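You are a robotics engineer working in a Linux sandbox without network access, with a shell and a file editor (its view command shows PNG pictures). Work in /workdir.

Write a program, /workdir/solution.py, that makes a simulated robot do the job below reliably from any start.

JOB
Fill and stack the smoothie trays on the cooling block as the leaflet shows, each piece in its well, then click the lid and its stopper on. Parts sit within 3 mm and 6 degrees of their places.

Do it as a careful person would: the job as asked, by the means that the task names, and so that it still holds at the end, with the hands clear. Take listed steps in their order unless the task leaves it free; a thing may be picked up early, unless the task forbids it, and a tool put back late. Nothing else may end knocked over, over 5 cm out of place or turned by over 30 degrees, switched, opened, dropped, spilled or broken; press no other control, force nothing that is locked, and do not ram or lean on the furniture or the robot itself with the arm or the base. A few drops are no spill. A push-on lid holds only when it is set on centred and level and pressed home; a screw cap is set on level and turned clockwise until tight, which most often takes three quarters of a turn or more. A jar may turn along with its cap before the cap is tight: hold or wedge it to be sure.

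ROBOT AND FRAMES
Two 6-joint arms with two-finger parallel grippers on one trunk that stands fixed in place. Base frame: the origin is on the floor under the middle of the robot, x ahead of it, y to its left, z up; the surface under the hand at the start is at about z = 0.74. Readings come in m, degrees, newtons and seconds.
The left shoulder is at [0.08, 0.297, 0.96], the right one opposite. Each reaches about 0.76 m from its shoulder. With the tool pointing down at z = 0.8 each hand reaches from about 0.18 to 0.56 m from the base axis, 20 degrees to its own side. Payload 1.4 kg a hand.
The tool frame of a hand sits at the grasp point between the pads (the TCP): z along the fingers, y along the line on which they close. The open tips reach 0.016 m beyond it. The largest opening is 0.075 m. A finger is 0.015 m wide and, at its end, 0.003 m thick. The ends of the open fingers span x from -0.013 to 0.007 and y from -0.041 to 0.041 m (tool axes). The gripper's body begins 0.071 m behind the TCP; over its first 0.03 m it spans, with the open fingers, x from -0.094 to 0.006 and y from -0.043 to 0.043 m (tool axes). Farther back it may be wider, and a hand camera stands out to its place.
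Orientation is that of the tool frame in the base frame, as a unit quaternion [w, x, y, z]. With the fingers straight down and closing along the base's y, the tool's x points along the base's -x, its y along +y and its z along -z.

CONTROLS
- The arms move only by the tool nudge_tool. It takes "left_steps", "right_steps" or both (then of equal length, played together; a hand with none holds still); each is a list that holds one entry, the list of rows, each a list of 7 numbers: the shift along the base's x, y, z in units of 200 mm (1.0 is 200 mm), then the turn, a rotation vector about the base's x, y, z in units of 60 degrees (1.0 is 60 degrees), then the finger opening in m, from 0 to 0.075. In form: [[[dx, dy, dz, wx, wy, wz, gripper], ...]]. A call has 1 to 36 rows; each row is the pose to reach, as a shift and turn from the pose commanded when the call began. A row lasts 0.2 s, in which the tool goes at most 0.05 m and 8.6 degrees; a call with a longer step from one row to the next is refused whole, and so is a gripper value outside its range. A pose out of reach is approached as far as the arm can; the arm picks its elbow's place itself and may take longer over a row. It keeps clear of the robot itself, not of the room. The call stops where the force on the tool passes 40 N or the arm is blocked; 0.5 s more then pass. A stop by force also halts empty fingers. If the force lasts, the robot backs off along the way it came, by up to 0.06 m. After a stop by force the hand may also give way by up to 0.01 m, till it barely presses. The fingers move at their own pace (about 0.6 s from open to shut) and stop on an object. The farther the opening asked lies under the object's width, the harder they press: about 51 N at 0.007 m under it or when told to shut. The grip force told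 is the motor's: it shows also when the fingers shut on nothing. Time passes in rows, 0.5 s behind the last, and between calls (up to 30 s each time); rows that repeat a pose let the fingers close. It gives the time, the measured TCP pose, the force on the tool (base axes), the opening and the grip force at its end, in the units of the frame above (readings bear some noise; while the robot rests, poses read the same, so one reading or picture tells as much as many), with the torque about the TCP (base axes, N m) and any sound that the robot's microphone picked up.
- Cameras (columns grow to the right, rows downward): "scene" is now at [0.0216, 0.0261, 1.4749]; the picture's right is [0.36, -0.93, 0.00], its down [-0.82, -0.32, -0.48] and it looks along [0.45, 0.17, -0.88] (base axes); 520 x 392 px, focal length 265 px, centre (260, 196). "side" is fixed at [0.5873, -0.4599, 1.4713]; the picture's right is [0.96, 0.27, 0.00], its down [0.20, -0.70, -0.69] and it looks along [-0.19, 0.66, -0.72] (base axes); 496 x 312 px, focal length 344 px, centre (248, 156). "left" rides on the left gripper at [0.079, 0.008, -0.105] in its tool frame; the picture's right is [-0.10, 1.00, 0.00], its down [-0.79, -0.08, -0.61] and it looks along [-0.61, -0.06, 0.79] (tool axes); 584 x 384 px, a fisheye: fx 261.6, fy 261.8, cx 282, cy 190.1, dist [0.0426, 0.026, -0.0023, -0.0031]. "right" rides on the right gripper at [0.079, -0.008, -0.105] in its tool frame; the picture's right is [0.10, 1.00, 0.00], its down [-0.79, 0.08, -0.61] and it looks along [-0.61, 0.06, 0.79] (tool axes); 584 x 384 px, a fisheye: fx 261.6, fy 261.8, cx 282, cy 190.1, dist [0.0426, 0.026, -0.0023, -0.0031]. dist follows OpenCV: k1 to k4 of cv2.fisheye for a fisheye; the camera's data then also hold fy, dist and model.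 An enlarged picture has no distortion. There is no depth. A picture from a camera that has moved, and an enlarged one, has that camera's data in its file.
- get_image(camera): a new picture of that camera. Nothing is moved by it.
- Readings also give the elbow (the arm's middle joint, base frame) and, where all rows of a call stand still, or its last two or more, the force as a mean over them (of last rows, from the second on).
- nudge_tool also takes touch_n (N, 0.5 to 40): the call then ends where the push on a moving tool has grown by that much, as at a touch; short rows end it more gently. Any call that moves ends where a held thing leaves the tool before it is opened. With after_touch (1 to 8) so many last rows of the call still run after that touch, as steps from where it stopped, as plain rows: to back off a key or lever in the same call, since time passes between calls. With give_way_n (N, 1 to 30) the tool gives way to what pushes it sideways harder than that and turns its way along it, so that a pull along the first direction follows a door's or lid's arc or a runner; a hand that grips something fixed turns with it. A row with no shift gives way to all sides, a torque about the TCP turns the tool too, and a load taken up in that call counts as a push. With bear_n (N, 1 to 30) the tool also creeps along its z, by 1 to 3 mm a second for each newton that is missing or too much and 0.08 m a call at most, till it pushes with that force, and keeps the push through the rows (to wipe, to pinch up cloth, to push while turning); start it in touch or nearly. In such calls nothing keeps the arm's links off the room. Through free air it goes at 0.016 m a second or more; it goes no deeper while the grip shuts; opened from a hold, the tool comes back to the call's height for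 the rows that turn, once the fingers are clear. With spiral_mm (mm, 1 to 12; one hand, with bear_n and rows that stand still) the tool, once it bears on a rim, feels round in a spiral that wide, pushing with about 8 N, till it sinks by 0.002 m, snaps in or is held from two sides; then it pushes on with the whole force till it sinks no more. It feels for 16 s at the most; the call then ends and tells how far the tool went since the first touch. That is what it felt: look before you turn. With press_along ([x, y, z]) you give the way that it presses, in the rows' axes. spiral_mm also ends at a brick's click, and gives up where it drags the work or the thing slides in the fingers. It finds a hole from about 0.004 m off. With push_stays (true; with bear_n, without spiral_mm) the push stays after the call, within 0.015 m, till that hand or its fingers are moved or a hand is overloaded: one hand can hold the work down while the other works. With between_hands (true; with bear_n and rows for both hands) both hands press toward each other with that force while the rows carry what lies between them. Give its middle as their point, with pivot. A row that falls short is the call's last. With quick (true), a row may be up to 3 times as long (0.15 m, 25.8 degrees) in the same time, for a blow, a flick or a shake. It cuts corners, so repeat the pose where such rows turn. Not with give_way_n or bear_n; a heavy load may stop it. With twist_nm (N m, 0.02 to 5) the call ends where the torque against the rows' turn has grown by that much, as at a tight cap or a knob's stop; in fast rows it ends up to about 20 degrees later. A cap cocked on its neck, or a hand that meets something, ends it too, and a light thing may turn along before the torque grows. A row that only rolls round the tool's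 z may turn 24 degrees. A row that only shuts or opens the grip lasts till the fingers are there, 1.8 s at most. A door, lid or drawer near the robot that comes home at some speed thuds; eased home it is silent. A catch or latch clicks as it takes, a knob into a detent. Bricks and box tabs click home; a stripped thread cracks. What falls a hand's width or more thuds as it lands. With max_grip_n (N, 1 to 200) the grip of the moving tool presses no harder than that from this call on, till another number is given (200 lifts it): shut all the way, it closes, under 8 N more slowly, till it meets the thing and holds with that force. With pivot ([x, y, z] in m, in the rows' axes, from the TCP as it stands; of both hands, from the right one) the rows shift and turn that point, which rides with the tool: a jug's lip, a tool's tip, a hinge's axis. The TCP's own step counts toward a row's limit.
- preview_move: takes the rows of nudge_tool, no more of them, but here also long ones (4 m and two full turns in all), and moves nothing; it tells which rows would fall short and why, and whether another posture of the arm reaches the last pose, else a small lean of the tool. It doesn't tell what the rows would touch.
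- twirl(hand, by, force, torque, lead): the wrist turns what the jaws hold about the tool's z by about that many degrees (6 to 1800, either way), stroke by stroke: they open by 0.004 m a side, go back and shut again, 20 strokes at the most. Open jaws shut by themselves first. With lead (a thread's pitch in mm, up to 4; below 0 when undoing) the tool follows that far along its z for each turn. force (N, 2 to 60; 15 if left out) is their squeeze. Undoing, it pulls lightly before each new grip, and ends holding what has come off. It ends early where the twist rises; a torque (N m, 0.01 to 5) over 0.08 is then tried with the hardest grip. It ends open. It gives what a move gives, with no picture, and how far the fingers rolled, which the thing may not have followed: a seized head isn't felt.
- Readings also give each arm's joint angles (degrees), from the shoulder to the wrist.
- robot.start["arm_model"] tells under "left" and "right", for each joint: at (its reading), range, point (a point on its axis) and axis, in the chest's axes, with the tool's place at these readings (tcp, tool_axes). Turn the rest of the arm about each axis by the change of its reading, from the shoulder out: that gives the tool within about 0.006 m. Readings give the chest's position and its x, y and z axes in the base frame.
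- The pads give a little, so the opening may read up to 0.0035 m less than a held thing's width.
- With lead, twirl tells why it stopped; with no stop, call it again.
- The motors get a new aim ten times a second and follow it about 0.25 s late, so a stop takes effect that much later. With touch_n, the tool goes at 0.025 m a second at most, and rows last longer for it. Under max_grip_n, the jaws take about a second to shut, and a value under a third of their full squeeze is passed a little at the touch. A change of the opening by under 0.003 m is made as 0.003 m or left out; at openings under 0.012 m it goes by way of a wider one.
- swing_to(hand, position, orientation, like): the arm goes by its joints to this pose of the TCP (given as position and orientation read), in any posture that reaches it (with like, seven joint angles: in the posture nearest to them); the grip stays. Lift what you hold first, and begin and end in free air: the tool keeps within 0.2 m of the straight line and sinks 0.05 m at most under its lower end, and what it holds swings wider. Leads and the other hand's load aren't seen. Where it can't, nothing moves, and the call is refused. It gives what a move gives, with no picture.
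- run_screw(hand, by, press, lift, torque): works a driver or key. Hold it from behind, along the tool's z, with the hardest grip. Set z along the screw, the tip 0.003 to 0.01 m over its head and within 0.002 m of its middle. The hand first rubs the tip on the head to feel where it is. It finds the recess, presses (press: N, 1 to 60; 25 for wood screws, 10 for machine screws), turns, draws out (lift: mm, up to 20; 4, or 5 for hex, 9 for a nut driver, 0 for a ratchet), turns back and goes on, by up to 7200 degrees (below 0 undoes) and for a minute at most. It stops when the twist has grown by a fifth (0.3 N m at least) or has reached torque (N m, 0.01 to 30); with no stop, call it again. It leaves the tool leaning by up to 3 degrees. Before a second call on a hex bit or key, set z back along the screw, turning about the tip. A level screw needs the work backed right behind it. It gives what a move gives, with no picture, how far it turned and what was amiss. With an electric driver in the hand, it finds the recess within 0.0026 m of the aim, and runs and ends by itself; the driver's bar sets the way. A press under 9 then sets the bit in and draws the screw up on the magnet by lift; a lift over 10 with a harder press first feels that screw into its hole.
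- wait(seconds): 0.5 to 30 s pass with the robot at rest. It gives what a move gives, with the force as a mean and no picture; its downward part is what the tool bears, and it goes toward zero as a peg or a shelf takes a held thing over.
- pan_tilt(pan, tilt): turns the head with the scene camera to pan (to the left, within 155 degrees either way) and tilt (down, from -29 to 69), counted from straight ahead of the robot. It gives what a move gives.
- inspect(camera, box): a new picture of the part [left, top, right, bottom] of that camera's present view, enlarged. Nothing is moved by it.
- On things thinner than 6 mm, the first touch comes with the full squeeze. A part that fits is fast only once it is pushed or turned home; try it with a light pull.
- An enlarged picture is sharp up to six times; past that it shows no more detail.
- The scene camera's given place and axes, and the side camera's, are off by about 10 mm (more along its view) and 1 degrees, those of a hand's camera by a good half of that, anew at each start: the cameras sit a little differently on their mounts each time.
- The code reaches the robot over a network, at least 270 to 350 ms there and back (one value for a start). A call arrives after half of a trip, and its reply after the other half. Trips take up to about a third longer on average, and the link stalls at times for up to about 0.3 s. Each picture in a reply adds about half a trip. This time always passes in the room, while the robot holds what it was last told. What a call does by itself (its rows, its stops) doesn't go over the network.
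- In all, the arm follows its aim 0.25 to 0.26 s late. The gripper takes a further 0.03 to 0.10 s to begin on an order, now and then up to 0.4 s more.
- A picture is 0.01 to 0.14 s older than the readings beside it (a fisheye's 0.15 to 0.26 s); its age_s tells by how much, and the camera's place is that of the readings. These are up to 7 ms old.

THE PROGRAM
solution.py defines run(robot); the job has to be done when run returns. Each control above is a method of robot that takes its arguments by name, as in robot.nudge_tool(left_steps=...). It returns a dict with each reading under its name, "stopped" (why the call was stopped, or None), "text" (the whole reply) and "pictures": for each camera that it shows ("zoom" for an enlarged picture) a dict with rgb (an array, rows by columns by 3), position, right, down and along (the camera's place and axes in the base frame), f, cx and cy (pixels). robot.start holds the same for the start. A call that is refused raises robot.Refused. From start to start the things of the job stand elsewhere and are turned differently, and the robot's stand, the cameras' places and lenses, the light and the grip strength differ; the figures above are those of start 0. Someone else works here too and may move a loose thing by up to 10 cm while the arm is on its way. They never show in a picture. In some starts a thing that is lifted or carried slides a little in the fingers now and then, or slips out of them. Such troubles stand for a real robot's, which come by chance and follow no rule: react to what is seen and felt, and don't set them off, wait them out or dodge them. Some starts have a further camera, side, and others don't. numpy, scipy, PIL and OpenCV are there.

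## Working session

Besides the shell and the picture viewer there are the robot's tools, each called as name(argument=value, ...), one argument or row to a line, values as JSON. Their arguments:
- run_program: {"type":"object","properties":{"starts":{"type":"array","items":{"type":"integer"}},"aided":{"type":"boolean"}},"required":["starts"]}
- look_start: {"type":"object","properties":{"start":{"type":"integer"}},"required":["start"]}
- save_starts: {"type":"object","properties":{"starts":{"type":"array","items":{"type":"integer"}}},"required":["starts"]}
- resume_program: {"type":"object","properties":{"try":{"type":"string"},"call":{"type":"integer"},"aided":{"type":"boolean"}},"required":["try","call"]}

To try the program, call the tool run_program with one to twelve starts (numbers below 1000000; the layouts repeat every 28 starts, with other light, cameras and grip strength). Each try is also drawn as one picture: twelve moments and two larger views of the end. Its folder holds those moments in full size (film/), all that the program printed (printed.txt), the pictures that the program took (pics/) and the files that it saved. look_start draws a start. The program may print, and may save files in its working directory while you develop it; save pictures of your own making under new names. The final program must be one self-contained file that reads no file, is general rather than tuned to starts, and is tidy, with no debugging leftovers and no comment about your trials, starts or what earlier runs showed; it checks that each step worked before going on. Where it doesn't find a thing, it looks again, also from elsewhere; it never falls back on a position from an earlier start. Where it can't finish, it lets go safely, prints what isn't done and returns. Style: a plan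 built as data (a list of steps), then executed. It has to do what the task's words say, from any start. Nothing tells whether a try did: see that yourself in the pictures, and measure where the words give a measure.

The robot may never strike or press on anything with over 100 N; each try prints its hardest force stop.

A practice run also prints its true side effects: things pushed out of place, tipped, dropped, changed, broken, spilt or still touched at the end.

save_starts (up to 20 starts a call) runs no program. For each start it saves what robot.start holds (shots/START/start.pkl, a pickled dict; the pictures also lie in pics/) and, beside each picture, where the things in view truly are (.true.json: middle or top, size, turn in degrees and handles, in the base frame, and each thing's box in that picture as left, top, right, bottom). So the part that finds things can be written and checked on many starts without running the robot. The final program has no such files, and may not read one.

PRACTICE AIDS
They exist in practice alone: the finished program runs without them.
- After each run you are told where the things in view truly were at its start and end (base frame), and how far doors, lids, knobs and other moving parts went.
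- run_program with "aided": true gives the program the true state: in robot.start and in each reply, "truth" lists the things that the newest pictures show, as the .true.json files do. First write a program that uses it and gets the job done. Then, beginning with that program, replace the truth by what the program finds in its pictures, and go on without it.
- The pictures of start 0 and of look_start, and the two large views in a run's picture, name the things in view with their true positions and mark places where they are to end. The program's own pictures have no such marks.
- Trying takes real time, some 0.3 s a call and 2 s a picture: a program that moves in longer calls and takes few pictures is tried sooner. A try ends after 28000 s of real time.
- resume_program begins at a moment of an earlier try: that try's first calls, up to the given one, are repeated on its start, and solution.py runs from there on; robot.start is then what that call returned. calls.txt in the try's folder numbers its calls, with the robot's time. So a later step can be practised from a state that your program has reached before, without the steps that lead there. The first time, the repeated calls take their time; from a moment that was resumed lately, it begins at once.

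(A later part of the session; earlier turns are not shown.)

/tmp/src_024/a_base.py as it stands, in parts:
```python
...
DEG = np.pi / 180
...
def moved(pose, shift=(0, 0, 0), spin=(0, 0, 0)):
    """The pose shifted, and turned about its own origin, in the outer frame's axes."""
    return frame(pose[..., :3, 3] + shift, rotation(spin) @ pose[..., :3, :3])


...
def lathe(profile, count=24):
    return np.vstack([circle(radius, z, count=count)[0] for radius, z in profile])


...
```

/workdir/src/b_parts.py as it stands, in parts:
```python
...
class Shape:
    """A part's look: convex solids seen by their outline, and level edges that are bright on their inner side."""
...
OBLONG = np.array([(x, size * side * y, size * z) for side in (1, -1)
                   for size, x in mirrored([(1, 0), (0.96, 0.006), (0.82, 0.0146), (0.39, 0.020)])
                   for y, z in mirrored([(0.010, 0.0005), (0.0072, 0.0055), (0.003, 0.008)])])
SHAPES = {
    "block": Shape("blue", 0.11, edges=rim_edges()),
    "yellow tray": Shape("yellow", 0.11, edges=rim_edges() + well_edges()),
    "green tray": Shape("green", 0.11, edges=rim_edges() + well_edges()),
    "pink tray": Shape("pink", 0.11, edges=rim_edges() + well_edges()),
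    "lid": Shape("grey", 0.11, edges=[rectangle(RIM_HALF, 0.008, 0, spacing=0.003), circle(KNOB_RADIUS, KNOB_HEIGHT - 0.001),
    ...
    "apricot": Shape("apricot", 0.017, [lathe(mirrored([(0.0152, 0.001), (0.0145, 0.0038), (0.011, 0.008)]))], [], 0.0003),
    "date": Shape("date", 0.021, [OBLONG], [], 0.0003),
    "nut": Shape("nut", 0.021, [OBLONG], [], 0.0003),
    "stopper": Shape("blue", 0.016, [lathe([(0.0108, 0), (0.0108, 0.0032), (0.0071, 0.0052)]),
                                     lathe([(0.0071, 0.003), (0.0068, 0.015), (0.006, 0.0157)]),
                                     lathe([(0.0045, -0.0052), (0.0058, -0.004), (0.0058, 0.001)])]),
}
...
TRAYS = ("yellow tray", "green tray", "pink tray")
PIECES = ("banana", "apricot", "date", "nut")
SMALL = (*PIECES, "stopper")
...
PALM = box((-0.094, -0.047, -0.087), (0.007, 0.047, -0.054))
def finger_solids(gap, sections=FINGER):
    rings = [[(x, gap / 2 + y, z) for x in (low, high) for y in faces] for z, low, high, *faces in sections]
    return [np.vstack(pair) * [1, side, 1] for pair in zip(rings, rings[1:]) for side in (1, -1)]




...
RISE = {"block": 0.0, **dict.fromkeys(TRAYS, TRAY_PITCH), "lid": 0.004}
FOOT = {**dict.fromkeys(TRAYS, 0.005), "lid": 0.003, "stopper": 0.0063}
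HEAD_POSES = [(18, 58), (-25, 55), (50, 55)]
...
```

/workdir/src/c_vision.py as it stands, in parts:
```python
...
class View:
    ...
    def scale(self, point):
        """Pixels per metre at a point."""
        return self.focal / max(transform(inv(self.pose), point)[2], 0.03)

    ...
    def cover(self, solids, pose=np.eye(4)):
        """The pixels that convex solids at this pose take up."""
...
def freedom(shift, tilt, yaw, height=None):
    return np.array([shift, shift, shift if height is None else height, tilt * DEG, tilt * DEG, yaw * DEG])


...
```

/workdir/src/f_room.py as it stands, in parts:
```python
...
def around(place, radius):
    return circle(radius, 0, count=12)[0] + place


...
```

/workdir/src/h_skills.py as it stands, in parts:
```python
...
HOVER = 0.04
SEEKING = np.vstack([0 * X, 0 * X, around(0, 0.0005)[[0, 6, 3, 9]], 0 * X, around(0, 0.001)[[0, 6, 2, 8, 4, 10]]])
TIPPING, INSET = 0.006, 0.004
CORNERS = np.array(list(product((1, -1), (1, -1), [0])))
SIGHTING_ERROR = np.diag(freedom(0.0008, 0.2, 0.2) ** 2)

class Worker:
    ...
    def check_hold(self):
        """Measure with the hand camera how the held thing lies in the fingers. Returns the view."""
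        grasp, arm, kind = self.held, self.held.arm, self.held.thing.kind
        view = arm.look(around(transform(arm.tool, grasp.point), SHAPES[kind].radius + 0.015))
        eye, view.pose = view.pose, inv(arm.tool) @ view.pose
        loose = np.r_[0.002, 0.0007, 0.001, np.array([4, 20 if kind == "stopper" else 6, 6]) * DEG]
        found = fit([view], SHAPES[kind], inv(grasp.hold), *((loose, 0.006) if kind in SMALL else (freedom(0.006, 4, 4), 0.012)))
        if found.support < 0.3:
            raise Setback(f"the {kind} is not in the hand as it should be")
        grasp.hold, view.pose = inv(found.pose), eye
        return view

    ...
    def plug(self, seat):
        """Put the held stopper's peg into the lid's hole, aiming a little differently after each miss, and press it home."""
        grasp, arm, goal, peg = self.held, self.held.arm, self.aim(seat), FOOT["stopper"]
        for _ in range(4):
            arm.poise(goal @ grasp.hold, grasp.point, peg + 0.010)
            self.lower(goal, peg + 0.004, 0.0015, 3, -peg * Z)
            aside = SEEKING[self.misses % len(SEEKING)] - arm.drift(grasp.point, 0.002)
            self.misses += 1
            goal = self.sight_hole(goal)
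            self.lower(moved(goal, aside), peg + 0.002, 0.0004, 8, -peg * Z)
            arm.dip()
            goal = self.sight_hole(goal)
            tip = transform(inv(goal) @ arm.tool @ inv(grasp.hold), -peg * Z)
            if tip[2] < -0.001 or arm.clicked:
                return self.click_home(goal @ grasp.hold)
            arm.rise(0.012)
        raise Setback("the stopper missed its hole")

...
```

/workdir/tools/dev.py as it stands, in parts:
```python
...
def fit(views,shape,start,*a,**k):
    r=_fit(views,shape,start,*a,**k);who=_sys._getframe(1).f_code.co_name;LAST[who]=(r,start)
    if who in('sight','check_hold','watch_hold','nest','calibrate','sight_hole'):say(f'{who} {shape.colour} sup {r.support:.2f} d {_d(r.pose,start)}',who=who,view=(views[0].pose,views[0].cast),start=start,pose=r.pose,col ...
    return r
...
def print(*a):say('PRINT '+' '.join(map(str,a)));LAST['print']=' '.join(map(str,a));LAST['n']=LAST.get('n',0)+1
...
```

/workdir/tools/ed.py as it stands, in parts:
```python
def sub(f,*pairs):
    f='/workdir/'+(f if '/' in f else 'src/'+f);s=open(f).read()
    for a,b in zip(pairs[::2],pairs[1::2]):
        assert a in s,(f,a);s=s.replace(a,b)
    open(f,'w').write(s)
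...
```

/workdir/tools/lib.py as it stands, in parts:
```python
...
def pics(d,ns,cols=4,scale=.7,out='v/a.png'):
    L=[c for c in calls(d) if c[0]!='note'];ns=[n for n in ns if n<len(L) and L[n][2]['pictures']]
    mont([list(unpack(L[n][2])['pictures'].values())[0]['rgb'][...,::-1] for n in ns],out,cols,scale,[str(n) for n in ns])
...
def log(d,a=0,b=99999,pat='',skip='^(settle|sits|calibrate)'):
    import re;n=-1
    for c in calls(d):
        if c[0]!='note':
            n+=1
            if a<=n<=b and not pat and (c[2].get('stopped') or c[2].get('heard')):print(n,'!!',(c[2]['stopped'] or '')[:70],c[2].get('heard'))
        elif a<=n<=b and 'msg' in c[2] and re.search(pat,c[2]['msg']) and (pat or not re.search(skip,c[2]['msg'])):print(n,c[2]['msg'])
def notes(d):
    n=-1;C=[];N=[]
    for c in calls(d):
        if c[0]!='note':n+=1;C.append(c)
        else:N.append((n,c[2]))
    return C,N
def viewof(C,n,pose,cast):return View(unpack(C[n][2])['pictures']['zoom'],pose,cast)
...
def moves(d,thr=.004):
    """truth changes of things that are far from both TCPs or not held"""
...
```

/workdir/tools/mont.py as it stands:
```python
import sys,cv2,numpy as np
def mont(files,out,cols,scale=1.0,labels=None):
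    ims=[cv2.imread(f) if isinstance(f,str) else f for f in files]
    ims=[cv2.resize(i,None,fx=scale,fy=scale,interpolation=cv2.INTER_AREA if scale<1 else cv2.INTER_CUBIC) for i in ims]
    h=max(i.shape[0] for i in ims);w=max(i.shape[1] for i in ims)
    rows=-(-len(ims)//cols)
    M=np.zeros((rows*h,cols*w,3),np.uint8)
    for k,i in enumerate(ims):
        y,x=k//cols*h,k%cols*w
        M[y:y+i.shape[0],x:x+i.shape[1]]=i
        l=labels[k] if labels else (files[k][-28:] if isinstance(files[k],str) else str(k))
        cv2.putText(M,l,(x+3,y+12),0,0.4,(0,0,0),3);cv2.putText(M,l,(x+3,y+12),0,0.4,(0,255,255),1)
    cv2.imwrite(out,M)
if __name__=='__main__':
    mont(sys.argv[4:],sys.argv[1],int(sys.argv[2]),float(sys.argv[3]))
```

```bash
cd /workdir && tools/r <<'E'
from ed import *
sub('src/b_parts.py','''[lathe([(0.0108, 0), (0.0108, 0.0032), (0.0071, 0.0052)]),
                                     lathe([(0.0071, 0.003), (0.0068, 0.015), (0.006, 0.0157)]),
                                     lathe([(0.0045, -0.0052), (0.0058, -0.004), (0.0058, 0.001)])]),''','''[lathe([(0.011, 0), (0.011, 0.00325), (0.00725, 0.0053)]),
                                     lathe([(0.00725, 0.003), (0.0069, 0.0153), (0.0061, 0.016)]),
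                                     lathe([(0.0046, -0.0053), (0.0059, -0.0041), (0.0059, 0.001)])]),''','"stopper": 0.0063}','"stopper": 0.0053}')
sub('src/h_skills.py','around(0, 0.0005)[[0, 6, 3, 9]], 0 * X, around(0, 0.001)[[0, 6, 2, 8, 4, 10]]','around(0, 0.0015)[[0, 6, 3, 9]], 0 * X, around(0, 0.0028)[[0, 6, 2, 8, 4, 10]]','tip[2] < -0.001 or','tip[2] < -0.0022 or')
E
cat tools/ed.py; tools/r <<'E'
from lib import *
C,N=notes('027_start2')
L={}
for n,k in N:
    if k.get('who') in('check_hold','sight_hole'):L.setdefault(n,{})[k['who']]=k
sh=SHAPES['stopper'];rng=np.random.default_rng(1)
for name,loose,reach in (('now',np.r_[0.002, 0.0007, 0.001, np.array([4, 20, 6]) * DEG],.006),('z3',np.r_[0.003, 0.0007, 0.003, np.array([4, 20, 6]) * DEG],.006),('z3b',np.r_[0.003, 0.0007, 0.003, np.array([2, 8, 6]) * DEG],.006)):
    R=[]
    for n in (54,97,160,164,131,41):
        a,b=L[n]['check_hold'],L[n]['sight_hole'];v=viewof(C,n,*a['view'])
        gap=[c for c in C[:n] if 'left_finger_gap' in c[2]][-1][2]['left_finger_gap']
        v.hidden=ndimage.binary_dilation(v.cover(finger_solids(gap)+[PALM]),iterations=int(.0008*v.scale(0*X))+2)
        for _ in range(8):
            p=moved(a['pose'],[-.0014,0,.0022]+rng.normal(size=3)*[.0015,.0003,.0015],rng.normal(size=3)*[1,4,1]*DEG)
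            f=fit([v],sh,p,loose,reach);R.append(f.support)
    print(name,np.sort(R)[:16])
E
```

```text
def sub(f,*pairs):
    f='/workdir/'+(f if '/' in f else 'src/'+f);s=open(f).read()
    for a,b in zip(pairs[::2],pairs[1::2]):
        assert a in s,(f,a);s=s.replace(a,b)
    open(f,'w').write(s)
def put(f,name,text,after=None):
    """replace (or insert after `after`) a def/class by name; text='' deletes"""
    import re
    f='/workdir/'+(f if '/' in f else 'src/'+f);L=open(f).read().split('\n')
    def span(name):
        I=[i for i,l in enumerate(L) if re.match(r' *(def|class) '+name+r'[(:]',l)];assert len(I)==1,(name,I);i=I[0];ind=len(L[i])-len(L[i].lstrip());j=i+1
        while j<len(L) and (not L[j].strip() or len(L[j])-len(L[j].lstrip())>ind):j+=1
        while not L[j-1].strip():j-=1
        return i,j,ind
    i,j,ind=span(after or name);new=text.strip('\n').split('\n') if text else []
    if after:L[j:j]=['']*(1 if ind else 2)+new
    else:L[i-(0 if text else 1 if ind else 2):j]=new
    open(f,'w').write('\n'.join(L))
now [0.5  0.56 0.62 0.71 0.74 0.76 0.77 0.77 0.77 0.77 0.77 0.78 0.78 0.78 0.79 0.79]
z3 [0.64 0.8  0.8  0.8  0.8  0.81 0.81 0.81 0.81 0.81 0.81 0.81 0.81 0.81 0.81 0.81]
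z3b [0.79 0.8  0.8  0.8  0.8  0.8  0.8  0.81 0.81 0.81 0.81 0.81 0.81 0.81 0.81 0.81]
```

```bash
cd /workdir && tools/r <<'E'
from ed import *
sub('src/h_skills.py','''        loose = np.r_[0.002, 0.0007, 0.001, np.array([4, 20 if kind == "stopper" else 6, 6]) * DEG]
        found = fit([view], SHAPES[kind], inv(grasp.hold), *((loose, 0.006) if kind in SMALL else (freedom(0.006, 4, 4), 0.012)))
''','''        found = fit([view], SHAPES[kind], inv(grasp.hold), PLAY[kind], 0.006 if kind in SMALL else 0.012)
''','''SIGHTING_ERROR = ''','''PLAY = {**dict.fromkeys(PIECES, np.array([0.002, 0.0007, 0.001, 4 * DEG, 6 * DEG, 6 * DEG])),
        "stopper": np.array([0.003, 0.0007, 0.003, 3 * DEG, 14 * DEG, 6 * DEG]),
        **dict.fromkeys((*TRAYS, "lid"), freedom(0.006, 4, 4))}
SIGHTING_ERROR = ''')
sub('src/b_parts.py','Shape("date", 0.021, [OBLONG]','Shape("date", 0.021, [0.989 * OBLONG]','Shape("nut", 0.021, [OBLONG]','Shape("nut", 0.021, [1.006 * OBLONG]')
E
tools/r tools/build.py tools/rec.py tools/dev.py; cat tools/grade.py; cat tools/rec.py
```

```text
from lib import *
import re,os
def grade(d,verbose=True):
    C,N=notes(d);M=[(n,k['msg']) for n,k in N if 'msg' in k];seen={};fl={}
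    for c in C:
        T=c[2].get('truth') or []
        for t in T:
            if t['size'][0]>.15 or 'stopper' in t['name']:fl[t['name'].split()[0] if 'lid' not in t['name'] else 'lid']=t
        for tr in TRAYS:
            t=[t for t in T if t['name'].startswith(tr.split()[0])]
            if not t:continue
            P=level(t[0]['centre'],t[0]['yaw']*DEG)
            for wl,kind in FILLINGS[tr].items():
                for p in T:
                    l=transform(inv(P),p['centre'])-[*WELLS[wl],-.001 if kind=='banana' else -.003]
                    if kind in p['name'] and norm(l)<.012:seen[tr,wl]=(norm(l)*1e3,abs((p['yaw']-t[0]['yaw']+90)%180-90)*(kind not in ROUND),min(p['tilt'],180-p['tilt']))
    S=np.array(list(seen.values())).reshape(-1,3);last=[c[2] for c in C if 'time_s' in c[2]][-1]
    ch=['cooling','yellow','green','pink','lid','vent'];rel=' '.join(''.join(f'{v:+.0f}' for v in (np.subtract(fl[b]['centre'],fl[a]['centre'])*1e3-[0,0,z])) for a,b,z in zip(ch,ch[1:],(28,31,31,25,16)) if a in fl and b in fl)
    V={}
    for n,k in N:
        if k.get('who')=='sits':V[tuple((k['seat'][:3,3]/.02).round())]=dif(k['pose'],k['seat'])*[1,1,1,0,0,k['kind'] not in ROUND]
    V=np.array(list(V.values())).reshape(-1,6)
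    print(f"{d} calls {len(C)} t {last['time_s']:.0f} snaps {sum('snap' in str(c[2].get('heard')) for c in C)} thuds {[n for n,c in enumerate(C) if 'thud' in str(c[2].get('heard'))]}"+(f" | true {len(S)} off {np.median(S[:,0]):.1f}/{S[:,0].max():.1f} yaw {S[:,1].max():.0f} tilt {S[:,2].max():.0f} | {rel}" if len(S) else '')+(f" | seen {norm(V[:,:3],axis=1).max():.1f}mm {abs(V[:,5]).max():.1f}deg" if len(V) else ''))
    P=[(n,m[6:]) for n,m in M if m.startswith('PRINT')];prev=None
    for n,m in P:
        m=re.sub(r'the (left|right) arm did not get there: stopped in row \d+ |; the commanded pose.*|the | tray| in the','',m)
        m=m[:90] if 'Traceback' not in m and 'File' not in m else m[-400:]
        if verbose:print(f'\n    {n} {m}' if m!=prev and prev else f'    {n} {m}' if not prev else f' ,{n}',end='')
        prev=m
    print()
if __name__=='__main__':
    for r in sys.argv[1:]:
        for d in sorted(glob.glob(f'runs/{r}*'),key=lambda s:int(s.split('start')[1])):os.system(f'rm -rf {d}/pics');grade(d[5:])

import pickle,time,traceback
def _pack(r):
    r=dict(r);r['pictures']={k:{**p,'rgb':cv2.imencode('.png',p['rgb'])[1]} for k,p in r.get('pictures',{}).items()};return r
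class Rec:
    def __init__(s,robot):s.r=robot;s.start=robot.start;s.Refused=robot.Refused;s.f=open('calls.pkl','wb');s.n=0;pickle.dump(('start',{},_pack(robot.start)),s.f);Rec.me=s
    def note(s,tag,**k):pickle.dump(('note',tag,k),s.f);s.f.flush()
    def __getattr__(s,n):
        def f(**k):
            r=getattr(s.r,n)(**k);s.n+=1;pickle.dump((n,k,_pack(r)),s.f);s.f.flush();return r
        return f
```

run_program(
  starts=[5,7,10,26],
  aided=true,
)

```text
start 5: the program ran to its end; ended at 1899 s after 919 calls; force stops 0; side effects: none; picture: runs/028_start5/film.png
truly, at the start (base frame, m): cooling block middle [0.511, 0.287, 0.755], turned -179.0 degrees; yellow freezer tray middle [0.636, 0.669, 0.768], turned -121.0 degrees; banana round middle [0.432, -0.037, 0.76], turned 10.0 degrees; banana round middle [0.429, 0.021, 0.76], turned 13.0 degrees; banana round middle [0.432, 0.078, 0.76], turned 11.0 degrees; large date middle [0.489, 0.004, 0.758], turned -170.0 degrees; large date middle [0.537, -0.066, 0.758], turned 115.0 degrees; green freezer tray middle [0.531, 0.441, 0.768], turned -8.0 degrees; banana round middle [0.432, 0.132, 0.76], turned 11.0 degrees; dried apricot middle [0.327, 0.02, 0.753], turned 120.0 degrees; banana round middle [0.323, -0.118, 0.755], turned 36.0 degrees; brazil nut middle [0.485, -0.09, 0.758], turned -1.0 degrees; brazil nut middle [0.486, -0.038, 0.758], turned 1.0 degrees; pink freezer tray middle [0.432, 0.673, 0.768], turned 109.0 degrees; dried apricot middle [0.374, 0.076, 0.758], turned -18.0 degrees; banana round middle [0.376, -0.034, 0.76], turned -11.0 degrees
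truly, at the end (base frame, m): cooling block middle [0.509, 0.287, 0.755], turned -178.0 degrees; yellow freezer tray middle [0.51, 0.287, 0.783], turned -178.0 degrees; banana round middle [0.457, 0.313, 0.813], turned -4.0 degrees; banana round middle [0.561, 0.261, 0.782], turned 97.0 degrees; banana round middle [0.457, 0.312, 0.782], turned 85.0 degrees; large date middle [0.56, 0.316, 0.842], turned -180.0 degrees; large date middle [0.461, 0.258, 0.842], turned -178.0 degrees; green freezer tray middle [0.51, 0.287, 0.814], turned 1.0 degrees; banana round middle [0.511, 0.286, 0.782], turned -178.0 degrees; dried apricot middle [0.456, 0.314, 0.842], turned 1.0 degrees; banana round middle [0.51, 0.286, 0.844], turned -119.0 degrees; brazil nut middle [0.558, 0.316, 0.811], turned 1.0 degrees; brazil nut middle [0.461, 0.257, 0.811], turned 2.0 degrees; pink freezer tray middle [0.51, 0.286, 0.845], turned 1.0 degrees; dried apricot middle [0.51, 0.288, 0.811], turned -42.0 degrees; banana round middle [0.562, 0.262, 0.813], turned -120.0 degrees
cpu 51 prints 2 All steps are done.

start 7: the program ran to its end; ended at 1010 s after 485 calls; force stops 0; side effects: none; picture: runs/028_start7/film.png
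truly, at the start (base frame, m): cooling block middle [0.534, 0.237, 0.755], turned -83.0 degrees; yellow freezer tray middle [0.616, 0.614, 0.768], turned 155.0 degrees; banana round middle [0.432, -0.086, 0.76], turned 10.0 degrees; banana round middle [0.455, -0.031, 0.76], turned 54.0 degrees; banana round middle [0.432, 0.029, 0.76], turned 11.0 degrees; large date middle [0.361, 0.033, 0.758], turned 25.0 degrees; large date middle [0.641, -0.165, 0.758], turned 102.0 degrees; green freezer tray middle [0.54, 0.432, 0.768], turned 0.0 degrees; banana round middle [0.428, 0.114, 0.76], turned -84.0 degrees; dried apricot middle [0.377, -0.03, 0.758], turned -10.0 degrees; banana round middle [0.376, -0.14, 0.76], turned -16.0 degrees; brazil nut middle [0.557, -0.121, 0.758], turned -97.0 degrees; brazil nut middle [0.319, -0.144, 0.749], turned -59.0 degrees; pink freezer tray middle [0.415, 0.62, 0.768], turned -90.0 degrees; dried apricot middle [0.504, -0.147, 0.758], turned -133.0 degrees; banana round middle [0.5, 0.023, 0.76], turned 89.0 degrees
truly, at the end (base frame, m): cooling block middle [0.533, 0.238, 0.755], turned -83.0 degrees; yellow freezer tray middle [0.532, 0.238, 0.783], turned 97.0 degrees; banana round middle [0.432, -0.086, 0.76], turned 10.0 degrees; banana round middle [0.455, -0.031, 0.76], turned 54.0 degrees; banana round middle [0.553, 0.292, 0.782], turned 54.0 degrees; large date middle [0.568, 0.191, 0.78], turned 98.0 degrees; large date middle [0.641, -0.165, 0.758], turned 102.0 degrees; green freezer tray middle [0.531, 0.239, 0.814], turned -83.0 degrees; banana round middle [0.532, 0.238, 0.782], turned -68.0 degrees; dried apricot middle [0.377, -0.03, 0.758], turned -10.0 degrees; banana round middle [0.376, -0.14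, 0.76], turned -16.0 degrees; brazil nut middle [0.411, 0.171, 0.749], turned -107.0 degrees; brazil nut middle [0.319, -0.144, 0.749], turned -59.0 degrees; pink freezer tray middle [0.415, 0.62, 0.768], turned -90.0 degrees; dried apricot middle [0.504, -0.147, 0.758], turned -133.0 degrees; banana round middle [0.51, 0.181, 0.782], turned 119.0 degrees
cpu 34 prints 3 Not done: nut in the green tray (long 1); nut in the green tray (long

start 10: the program ran to its end; ended at 2639 s after 1275 calls; force stops 0; side effects: none; picture: runs/028_start10/film.png
truly, at the start (base frame, m): cooling block middle [0.432, 0.194, 0.755], turned -6.0 degrees; yellow freezer tray middle [0.469, 0.563, 0.768], turned -91.0 degrees; banana round middle [0.211, -0.183, 0.755], turned -103.0 degrees; banana round middle [0.329, -0.078, 0.76], turned 13.0 degrees; banana round middle [0.332, -0.021, 0.76], turned 11.0 degrees; large date middle [0.446, -0.19, 0.758], turned 173.0 degrees; large date middle [0.385, -0.023, 0.758], turned 0.0 degrees; green freezer tray middle [0.43, 0.376, 0.768], turned -1.0 degrees; banana round middle [0.332, 0.032, 0.76], turned 11.0 degrees; dried apricot middle [0.277, -0.081, 0.758], turned -10.0 degrees; banana round middle [0.306, -0.193, 0.76], turned -130.0 degrees; brazil nut middle [0.225, -0.125, 0.748], turned -88.0 degrees; brazil nut middle [0.387, -0.17, 0.758], turned 173.0 degrees; pink freezer tray middle [0.263, 0.449, 0.768], turned -92.0 degrees; dried apricot middle [0.274, -0.024, 0.758], turned -18.0 degrees; banana round middle [0.386, -0.072, 0.76], turned 48.0 degrees
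truly, at the end (base frame, m): cooling block middle [0.432, 0.195, 0.755], turned -6.0 degrees; yellow freezer tray middle [0.432, 0.195, 0.783], turned 174.0 degrees; banana round middle [0.432, 0.194, 0.844], turned -9.0 degrees; banana round middle [0.383, 0.226, 0.813], turned 110.0 degrees; banana round middle [0.383, 0.228, 0.782], turned 86.0 degrees; large date middle [0.482, 0.217, 0.842], turned -7.0 degrees; large date middle [0.379, 0.171, 0.78], turned -7.0 degrees; green freezer tray middle [0.432, 0.195, 0.814], turned -6.0 degrees; banana round middle [0.432, 0.194, 0.782], turned 50.0 degrees; dried apricot middle [0.483, 0.165, 0.842], turned -150.0 degrees; banana round middle [0.481, 0.162, 0.813], turned -118.0 degrees; brazil nut middle [0.484, 0.219, 0.811], turned -6.0 degrees; brazil nut middle [0.381, 0.171, 0.811], turned 174.0 degrees; pink freezer tray middle [0.432, 0.195, 0.845], turned 174.0 degrees; dried apricot middle [0.381, 0.227, 0.842], turned -104.0 degrees; banana round middle [0.48, 0.161, 0.782], turned 6.0 degrees
cpu 65 prints 6 All steps are done.

start 26: the program ran to its end; ended at 2237 s after 1100 calls; force stops 0; side effects: none; picture: runs/028_start26/film.png
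truly, at the start (base frame, m): cooling block middle [0.443, 0.186, 0.755], turned -151.0 degrees; yellow freezer tray middle [0.539, 0.569, 0.768], turned 43.0 degrees; banana round middle [0.332, -0.137, 0.76], turned 10.0 degrees; banana round middle [0.329, -0.079, 0.76], turned 13.0 degrees; banana round middle [0.332, -0.022, 0.76], turned 11.0 degrees; large date middle [0.384, -0.08, 0.758], turned -8.0 degrees; large date middle [0.385, -0.023, 0.758], turned 0.0 degrees; green freezer tray middle [0.44, 0.382, 0.768], turned 0.0 degrees; banana round middle [0.332, 0.032, 0.76], turned 11.0 degrees; dried apricot middle [0.223, -0.147, 0.752], turned 93.0 degrees; banana round middle [0.213, -0.196, 0.755], turned 94.0 degrees; brazil nut middle [0.403, -0.192, 0.758], turned 38.0 degrees; brazil nut middle [0.576, -0.237, 0.749], turned 40.0 degrees; pink freezer tray middle [0.315, 0.57, 0.768], turned -90.0 degrees; dried apricot middle [0.274, -0.024, 0.758], turned -18.0 degrees; banana round middle [0.211, -0.08, 0.755], turned -114.0 degrees
truly, at the end (base frame, m): cooling block middle [0.443, 0.186, 0.755], turned -151.0 degrees; yellow freezer tray middle [0.443, 0.187, 0.783], turned 29.0 degrees; banana round middle [0.384, 0.185, 0.813], turned 50.0 degrees; banana round middle [0.502, 0.187, 0.782], turned -17.0 degrees; banana round middle [0.384, 0.185, 0.782], turned -43.0 degrees; large date middle [0.471, 0.235, 0.842], turned 27.0 degrees; large date middle [0.411, 0.135, 0.78], turned 28.0 degrees; green freezer tray middle [0.444, 0.188, 0.814], turned 29.0 degrees; banana round middle [0.443, 0.186, 0.782], turned 48.0 degrees; dried apricot middle [0.499, 0.189, 0.842], turned -157.0 degrees; banana round middle [0.442, 0.187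, 0.844], turned -57.0 degrees; brazil nut middle [0.473, 0.237, 0.811], turned -151.0 degrees; brazil nut middle [0.413, 0.138, 0.811], turned -152.0 degrees; pink freezer tray middle [0.443, 0.188, 0.845], turned -151.0 degrees; dried apricot middle [0.383, 0.186, 0.842], turned -34.0 degrees; banana round middle [0.502, 0.188, 0.813], turned 99.0 degrees
cpu 64 prints 4 All steps are done.
```

```bash
cd /workdir && tools/r tools/grade.py 028 && tools/r <<'E'
from lib import *
log('028_start7',400)
E
```

```text
028_start5 calls 920 t 1895 snaps 2 thuds [] | true 12 off 1.1/2.5 yaw 1 tilt 0 | +1+0+0 +0+0-0 +0-1+0 | seen 2.5mm 2.2deg
    617 date pink (long 1): fingers did not close on date
    919 All steps are done.
028_start7 calls 486 t 1006 snaps 0 thuds [] | true 4 off 1.2/2.6 yaw 1 tilt 0 | -1+0+0 -1+1-0 -116+381-77 | seen 2.6mm 1.7deg
    415 nut green (long 1): nut is no longer where it was
    451 nut green (long 1): no nut is within reach
    485 Not done: nut green (long 1); nut green (long 2); apricot green (middle); banana green (ro
028_start10 calls 1276 t 2637 snaps 2 thuds [] | true 12 off 1.1/3.2 yaw 1 tilt 0 | +0+0+0 +0+0-0 +0+0+0 | seen 2.8mm 2.1deg
    281 banana yellow (round 2): banana is no longer where it was
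    846 date pink (long 1): fingers did not close on date
    919 date pink (long 2): fingers did not close on date ,940
    1090 apricot pink (round 1): fingers did not close on apricot
    1275 All steps are done.
028_start26 calls 1101 t 2233 snaps 2 thuds [] | true 12 off 1.6/3.3 yaw 2 tilt 0 | +0+1+0 +1+1-0 -1+0+0 | seen 2.4mm 2.8deg
    403 nut green (long 2): nut is no longer where it was
    440 nut green (long 2): fingers did not get round nut
    1011 lid on pink: lid did not click
    1100 All steps are done.
400 lowered h 2.0 miss 0.8 off [-0.7 0.3 1.4 0.1 0.0 0.3]
409 survey b/y/g ban3 apr3 dat2 nut2 sto1 gre1 pin1 lid1 hol1
409 === nut in the green tray (long 1)
409 choose right nut at [321.5 -138.4 753.0] yaw 125 tilt 0.0 cost 8.0 w 0.02 lean 8 direct False
413 resting nut sup 0.74 [320.5 -136.0 749.2] yaw -59 tilt 69.1 floors [0.740 0.750]
413 choose right nut at [320.5 -136.0 749.2] yaw -59 tilt 69.1 cost 23.3 w 0.017 lean 18 direct False
415 PRINT nut in the green tray (long 1): the nut is no longer where it was
422 survey b/y/g ban3 apr3 dat2 nut2 sto1 gre1 pin1 lid1 hol1
422 === nut in the green tray (long 1)
422 choose left nut at [416.0 175.9 748.0] yaw 72 tilt 0.0 cost 8.8 w 0.02 lean 8 direct True
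426 resting nut sup 0.85 [415.2 177.3 748.5] yaw 74 tilt 65.7 floors [0.740]
428 resting nut sup 0.88 [415.7 176.4 749.0] yaw 73 tilt 64.5 floors [0.740]
428 approach left nut at [415.7 176.4 749.0] yaw 73 tilt 64.5 cost 12.8 w 0.04 lean 26 direct False
431 shut gap 39.7 force 5.1
433 check_hold nut sup 0.94 d [-1.5 0.1 0.1 -0.1 -3.7 -0.0]
434 carried to [417.0 176.0 749.3] yaw 106 tilt 64.5 lean 22
435 check_hold nut sup 0.95 d [0.1 0.0 -0.1 0.0 -0.8 0.2]
439 lowered h 2.0 miss 1.4 off [0.3 1.3 1.4 0.0 -0.1 0.7]
448 survey b/y/g ban3 apr3 dat2 nut2 sto1 gre1 pin1 lid1 hol1
448 === nut in the green tray (long 1)
448 choose right nut at [321.6 -138.5 753.0] yaw 126 tilt 0.0 cost 10.0 w 0.02 lean 8 direct False
451 resting nut sup 0.75 [320.8 -137.4 750.0] yaw 122 tilt 67.6 floors [0.740 0.750]
451 PRINT nut in the green tray (long 1): no nut is within reach
458 survey b/y/g ban3 apr3 dat2 nut2 sto1 gre1 pin1 lid1 hol1
458 === nut in the green tray (long 1)
458 choose left nut at [415.1 176.3 748.0] yaw 107 tilt 0.0 cost 11.7 w 0.02 lean 8 direct True
461 resting nut sup 0.88 [414.2 178.7 748.2] yaw 109 tilt 61.6 floors [0.740]
463 resting nut sup 0.88 [415.2 177.2 749.4] yaw 109 tilt 61.2 floors [0.740]
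463 approach left nut at [415.2 177.2 749.4] yaw 109 tilt 61.2 cost 13.3 w 0.04 lean 21 direct False
470 shut gap 39.7 force 5.7
472 check_hold nut sup 0.95 d [-0.5 0.0 0.1 0.1 2.6 0.0]
473 carried to [417.0 176.0 749.1] yaw 74 tilt 61.2 lean 24
474 check_hold nut sup 0.95 d [-0.1 0.0 0.1 -0.1 1.0 -0.0]
476 lowered h 2.0 miss 0.9 off [-0.6 0.6 1.6 0.2 0.6 0.2]
485 survey b/y/g ban3 apr3 dat2 nut2 sto1 gre1 pin1 lid1 hol1
485 PRINT Not done: nut in the green tray (long 1); nut in the green tray (long 2); apricot in the green tray (middle); banana in the green tray (round 1); banana in the green tray (round 2); pink tray on the green tray; date in the pink tray (long 1); date in the pink tray (long 2); banana in the pink tray (middle); apricot in the pink tray (round 1); apricot in the pink tray (round 2); lid on the pink tray; stopper on the lid
```

```bash
cd /workdir && tools/r <<'E'
from lib import *
log('028_start7',300,400,pat='===|choose|approach|resting|carried|shut|PRINT')
pics('028_start7',[413,415,426,433,451,405],3,.6)
E
```

```text
311 === nut in the green tray (long 1)
311 choose left nut at [429.1 42.2 758.0] yaw 128 tilt 0.0 cost 3.2 w 0.02 lean 0 direct True
314 resting nut sup 0.69 [429.7 46.1 758.3] yaw -56 tilt 65.8 floors [0.750]
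314 choose left nut at [429.7 46.1 758.3] yaw -56 tilt 114.2 cost 13.4 w 0.04 lean 6 direct False
316 resting nut sup 0.67 [429.0 43.5 759.6] yaw -56 tilt 66.2 floors [0.750]
316 approach left nut at [429.0 43.5 759.6] yaw -56 tilt 113.8 cost 13.6 w 0.04 lean 7 direct False
319 shut gap 39.7 force 6.1
322 carried to [417.0 176.0 749.4] yaw -168 tilt 113.8 lean 11
334 === nut in the green tray (long 1)
334 choose left nut at [416.3 174.7 748.0] yaw -168 tilt 0.0 cost 3.4 w 0.02 lean 23 direct True
337 resting nut sup 0.81 [415.7 175.0 749.8] yaw -168 tilt 75.7 floors [0.740]
339 resting nut sup 0.81 [413.8 176.2 748.3] yaw 11 tilt 66.7 floors [0.740]
339 approach left nut at [413.8 176.2 748.3] yaw 11 tilt 66.7 cost 7.8 w 0.04 lean 22 direct False
346 shut gap 39.7 force 6.0
349 carried to [405.0 188.0 748.5] yaw 90 tilt 30.0 lean 16
361 === nut in the green tray (long 1)
361 choose left nut at [402.9 187.0 748.0] yaw 90 tilt 0.0 cost 4.4 w 0.02 lean 8 direct True
364 resting nut sup 0.88 [402.6 188.2 748.8] yaw 91 tilt 63.8 floors [0.740]
366 resting nut sup 0.90 [402.7 187.7 749.2] yaw 91 tilt 63.6 floors [0.740]
366 approach left nut at [402.7 187.7 749.2] yaw 91 tilt 63.6 cost 10.2 w 0.04 lean 19 direct False
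371 shut gap 39.7 force 5.9
374 carried to [417.0 176.0 749.2] yaw 105 tilt 63.6 lean 21
386 === nut in the green tray (long 1)
386 choose left nut at [417.0 176.9 748.0] yaw 106 tilt 0.0 cost 7.7 w 0.02 lean 8 direct True
389 resting nut sup 0.86 [416.0 178.6 748.3] yaw 107 tilt 62.0 floors [0.740]
391 resting nut sup 0.91 [417.2 177.4 749.3] yaw 107 tilt 61.1 floors [0.740]
391 approach left nut at [417.2 177.4 749.3] yaw 107 tilt 61.1 cost 11.5 w 0.04 lean 21 direct False
394 shut gap 39.7 force 6.2
397 carried to [417.0 176.0 749.0] yaw 75 tilt 61.1 lean 24
```

View /workdir/v/a.png

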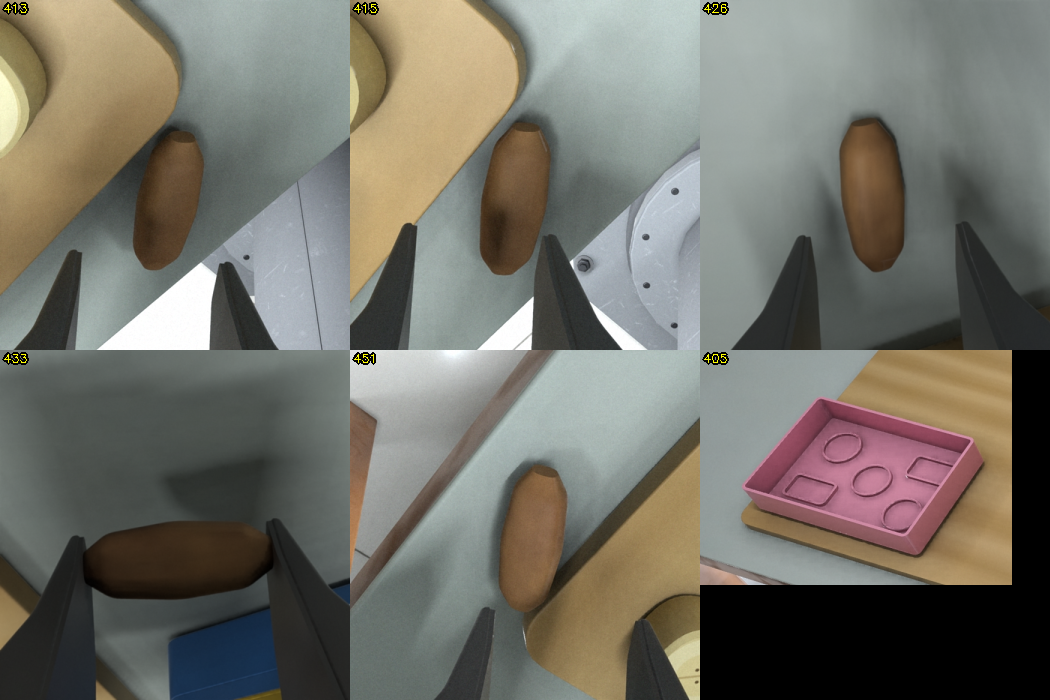

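```bash
cd /workdir && tools/r <<'E'
from lib import *
for d,a,b in (('5',605,617),('10',833,846),('10',905,941),('10',1078,1090),('26',428,440)):
    print('--',d);log('028_start'+d,a,b,pat='approach|settle|shut|PRINT')
for d in ('5','10','26'):print(d,moves('028_start'+d)[:12])
E
```

```text
-- 5
608 approach left date at [553.4 321.1 842.3] yaw -172 tilt 8.9 cost 5.0 w 0.04 lean 12 direct True
609 settle 0 calls miss 1.2/2.5 off [-0.5 -1.0 -0.5 -0.2 0.9 0.1]
612 settle 3 calls miss 1.0/1.0 off [0.8 -0.5 0.6 -0.1 -0.2 0.1]
614 settle 2 calls miss 1.1/1.0 off [-0.8 -0.5 -0.9 -0.1 0.1 0.1]
615 shut gap 15.5 force 5.1
617 PRINT date in the pink tray (long 1): the fingers did not close on the date
-- 10
837 approach left date at [489.9 204.4 843.5] yaw 173 tilt 64.7 cost 8.6 w 0.04 lean 5 direct False
838 settle 0 calls miss 2.0/2.5 off [0.5 -1.8 1.1 -0.1 -0.1 0.5]
841 settle 3 calls miss 2.0/1.0 off [-0.6 0.1 -3.1 -0.3 -0.8 0.5]
843 settle 2 calls miss 1.9/1.0 off [-0.9 0.2 -2.7 -0.2 -0.7 0.5]
844 shut gap 48.3 force 4.1
846 PRINT date in the pink tray (long 1): the fingers did not close on the date
-- 10
909 approach left date at [382.9 159.8 841.9] yaw 174 tilt 0.0 cost 1.0 w 0.02 lean 0 direct True
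911 settle 1 calls miss 1.9/2.5 off [-0.8 -0.4 -2.7 0.8 0.4 1.2]
914 settle 3 calls miss 1.5/1.0 off [-0.0 -0.4 -2.3 0.1 -0.9 0.5]
916 settle 2 calls miss 1.0/1.0 off [-0.8 -0.2 -0.9 0.2 -0.6 0.6]
917 shut gap 28.3 force 3.8
919 PRINT date in the pink tray (long 2): the fingers did not close on the date
929 approach left date at [382.8 161.1 842.5] yaw 174 tilt 0.1 cost 2.4 w 0.02 lean 8 direct True
932 settle 2 calls miss 1.7/2.5 off [0.2 -1.6 -0.9 0.2 0.9 0.8]
935 settle 3 calls miss 1.1/1.0 off [-0.3 -0.7 -1.2 -0.1 -0.4 0.4]
937 settle 2 calls miss 1.2/1.0 off [0.1 -0.9 -1.1 -0.2 -0.5 0.5]
938 shut gap 28.1 force 4.4
940 PRINT date in the pink tray (long 2): the fingers did not close on the date
-- 10
1080 approach left apricot at [389.3 217.5 842.2] yaw -139 tilt 0.0 cost 0.9 w 0.031 lean 0 direct True
1082 settle 1 calls miss 1.9/2.5 off [1.4 0.7 -1.9 0.4 0.3 0.8]
1085 settle 3 calls miss 2.2/1.0 off [-0.7 0.9 -3.0 -0.0 -0.8 0.6]
1087 settle 2 calls miss 1.8/1.0 off [-0.9 0.9 -2.2 -0.0 -0.7 0.7]
1088 shut gap 38.9 force 5.6
1090 PRINT apricot in the pink tray (round 1): the fingers did not close on the apricot
-- 26
435 approach left nut at [401.6 296.0 750.0] yaw 1 tilt 82.1 cost 9.6 w 0.04 lean 15 direct False
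436 settle 0 calls miss 2.2/2.5 off [0.2 1.7 2.0 0.1 3.5 0.8]
439 settle 3 calls miss 5.4/1.0 off [4.7 0.8 4.1 0.1 -1.6 0.2]
440 PRINT nut in the green tray (long 2): the fingers did not get round the nut
5 ['195 t=389 banana round [0.508, 0.286, 0.795]->[0.51, 0.288, 0.791] tilt 2', '419 t=831 dried apricot [0.509, 0.286, 0.815]->[0.51, 0.287, 0.811] tilt 0', '438 t=878 banana round [0.376, -0.035, 0.76]->[0.376, -0.035, 0.78] tilt 2', '440 t=886 banana round [0.376, -0.035, 0.78]->[0.549, 0.229, 0.859] tilt 6', '441 t=889 banana round [0.549, 0.229, 0.859]->[0.562, 0.26, 0.852] tilt 5', '444 t=893 banana round [0.562, 0.26, 0.852]->[0.561, 0.258, 0.826] tilt 2', '445 t=895 banana round [0.561, 0.258, 0.826]->[0.561, 0.258, 0.819] tilt 2', '450 t=902 banana round [0.562, 0.26, 0.817]->[0.562, 0.261, 0.813] tilt 0', '540 t=1090 large date [0.556, 0.318, 0.846]->[0.556, 0.317, 0.842] tilt 0', '568 t=1144 large date [0.56, 0.317, 0.844]->[0.56, 0.321, 0.842] tilt 0', '597 t=1202 large date [0.555, 0.318, 0.847]->[0.555, 0.317, 0.842] tilt 0', '616 t=1243 large date [0.551, 0.314, 0.854]->[0.54, 0.312, 0.85] tilt 43']
10 ['209 t=407 large date [0.378, 0.172, 0.82]->[0.377, 0.171, 0.792] tilt 4', '232 t=454 banana round [0.333, 0.032, 0.76]->[0.332, 0.033, 0.779] tilt 3', '280 t=548 banana round [0.386, -0.072, 0.76]->[0.364, 0.025, 0.76] tilt 0', '298 t=587 banana round [0.363, 0.027, 0.779]->[0.483, 0.165, 0.823] tilt 1', '302 t=594 banana round [0.481, 0.163, 0.796]->[0.48, 0.164, 0.788] tilt 2', '381 t=756 brazil nut [0.484, 0.217, 0.815]->[0.485, 0.216, 0.811] tilt 0', '597 t=1220 banana round [0.362, -0.016, 0.768]->[0.364, -0.009, 0.76] tilt 0', '633 t=1297 banana round [0.48, 0.161, 0.817]->[0.48, 0.161, 0.813] tilt 0', '683 t=1404 large date [0.446, -0.19, 0.758]->[0.446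, -0.19, 0.777] tilt 2', '720 t=1482 large date [0.482, 0.219, 0.846]->[0.482, 0.219, 0.842] tilt 0', '741 t=1526 large date [0.482, 0.22, 0.843]->[0.48, 0.219, 0.858] tilt 5', '743 t=1529 large date [0.48, 0.219, 0.858]->[0.482, 0.219, 0.881] tilt 21']
26 ['190 t=379 banana round [0.33, -0.02, 0.777]->[0.38, 0.181, 0.822] tilt 0', '193 t=383 banana round [0.38, 0.181, 0.822]->[0.381, 0.182, 0.794] tilt 0', '194 t=386 banana round [0.381, 0.182, 0.794]->[0.383, 0.182, 0.79] tilt 1', '198 t=391 banana round [0.382, 0.183, 0.789]->[0.382, 0.184, 0.785] tilt 2', '269 t=530 green freezer tray [0.443, 0.189, 0.818]->[0.443, 0.186, 0.814] tilt 0', '370 t=757 brazil nut [0.401, 0.297, 0.757]->[0.401, 0.296, 0.749] tilt 72', '522 t=986 brazil nut [0.402, 0.297, 0.758]->[0.408, 0.288, 0.748] tilt 0', '557 t=1030 brazil nut [0.408, 0.288, 0.748]->[0.412, 0.289, 0.748] tilt 0', '618 t=1163 banana round [0.333, -0.136, 0.76]->[0.333, -0.136, 0.778] tilt 1', '620 t=1167 banana round [0.333, -0.136, 0.778]->[0.381, 0.183, 0.847] tilt 1', '678 t=1306 banana round [0.362, -0.005, 0.768]->[0.352, -0.009, 0.76] tilt 0', '839 t=1658 banana round [0.213, -0.195, 0.755]->[0.213, -0.195, 0.774] tilt 98']
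```

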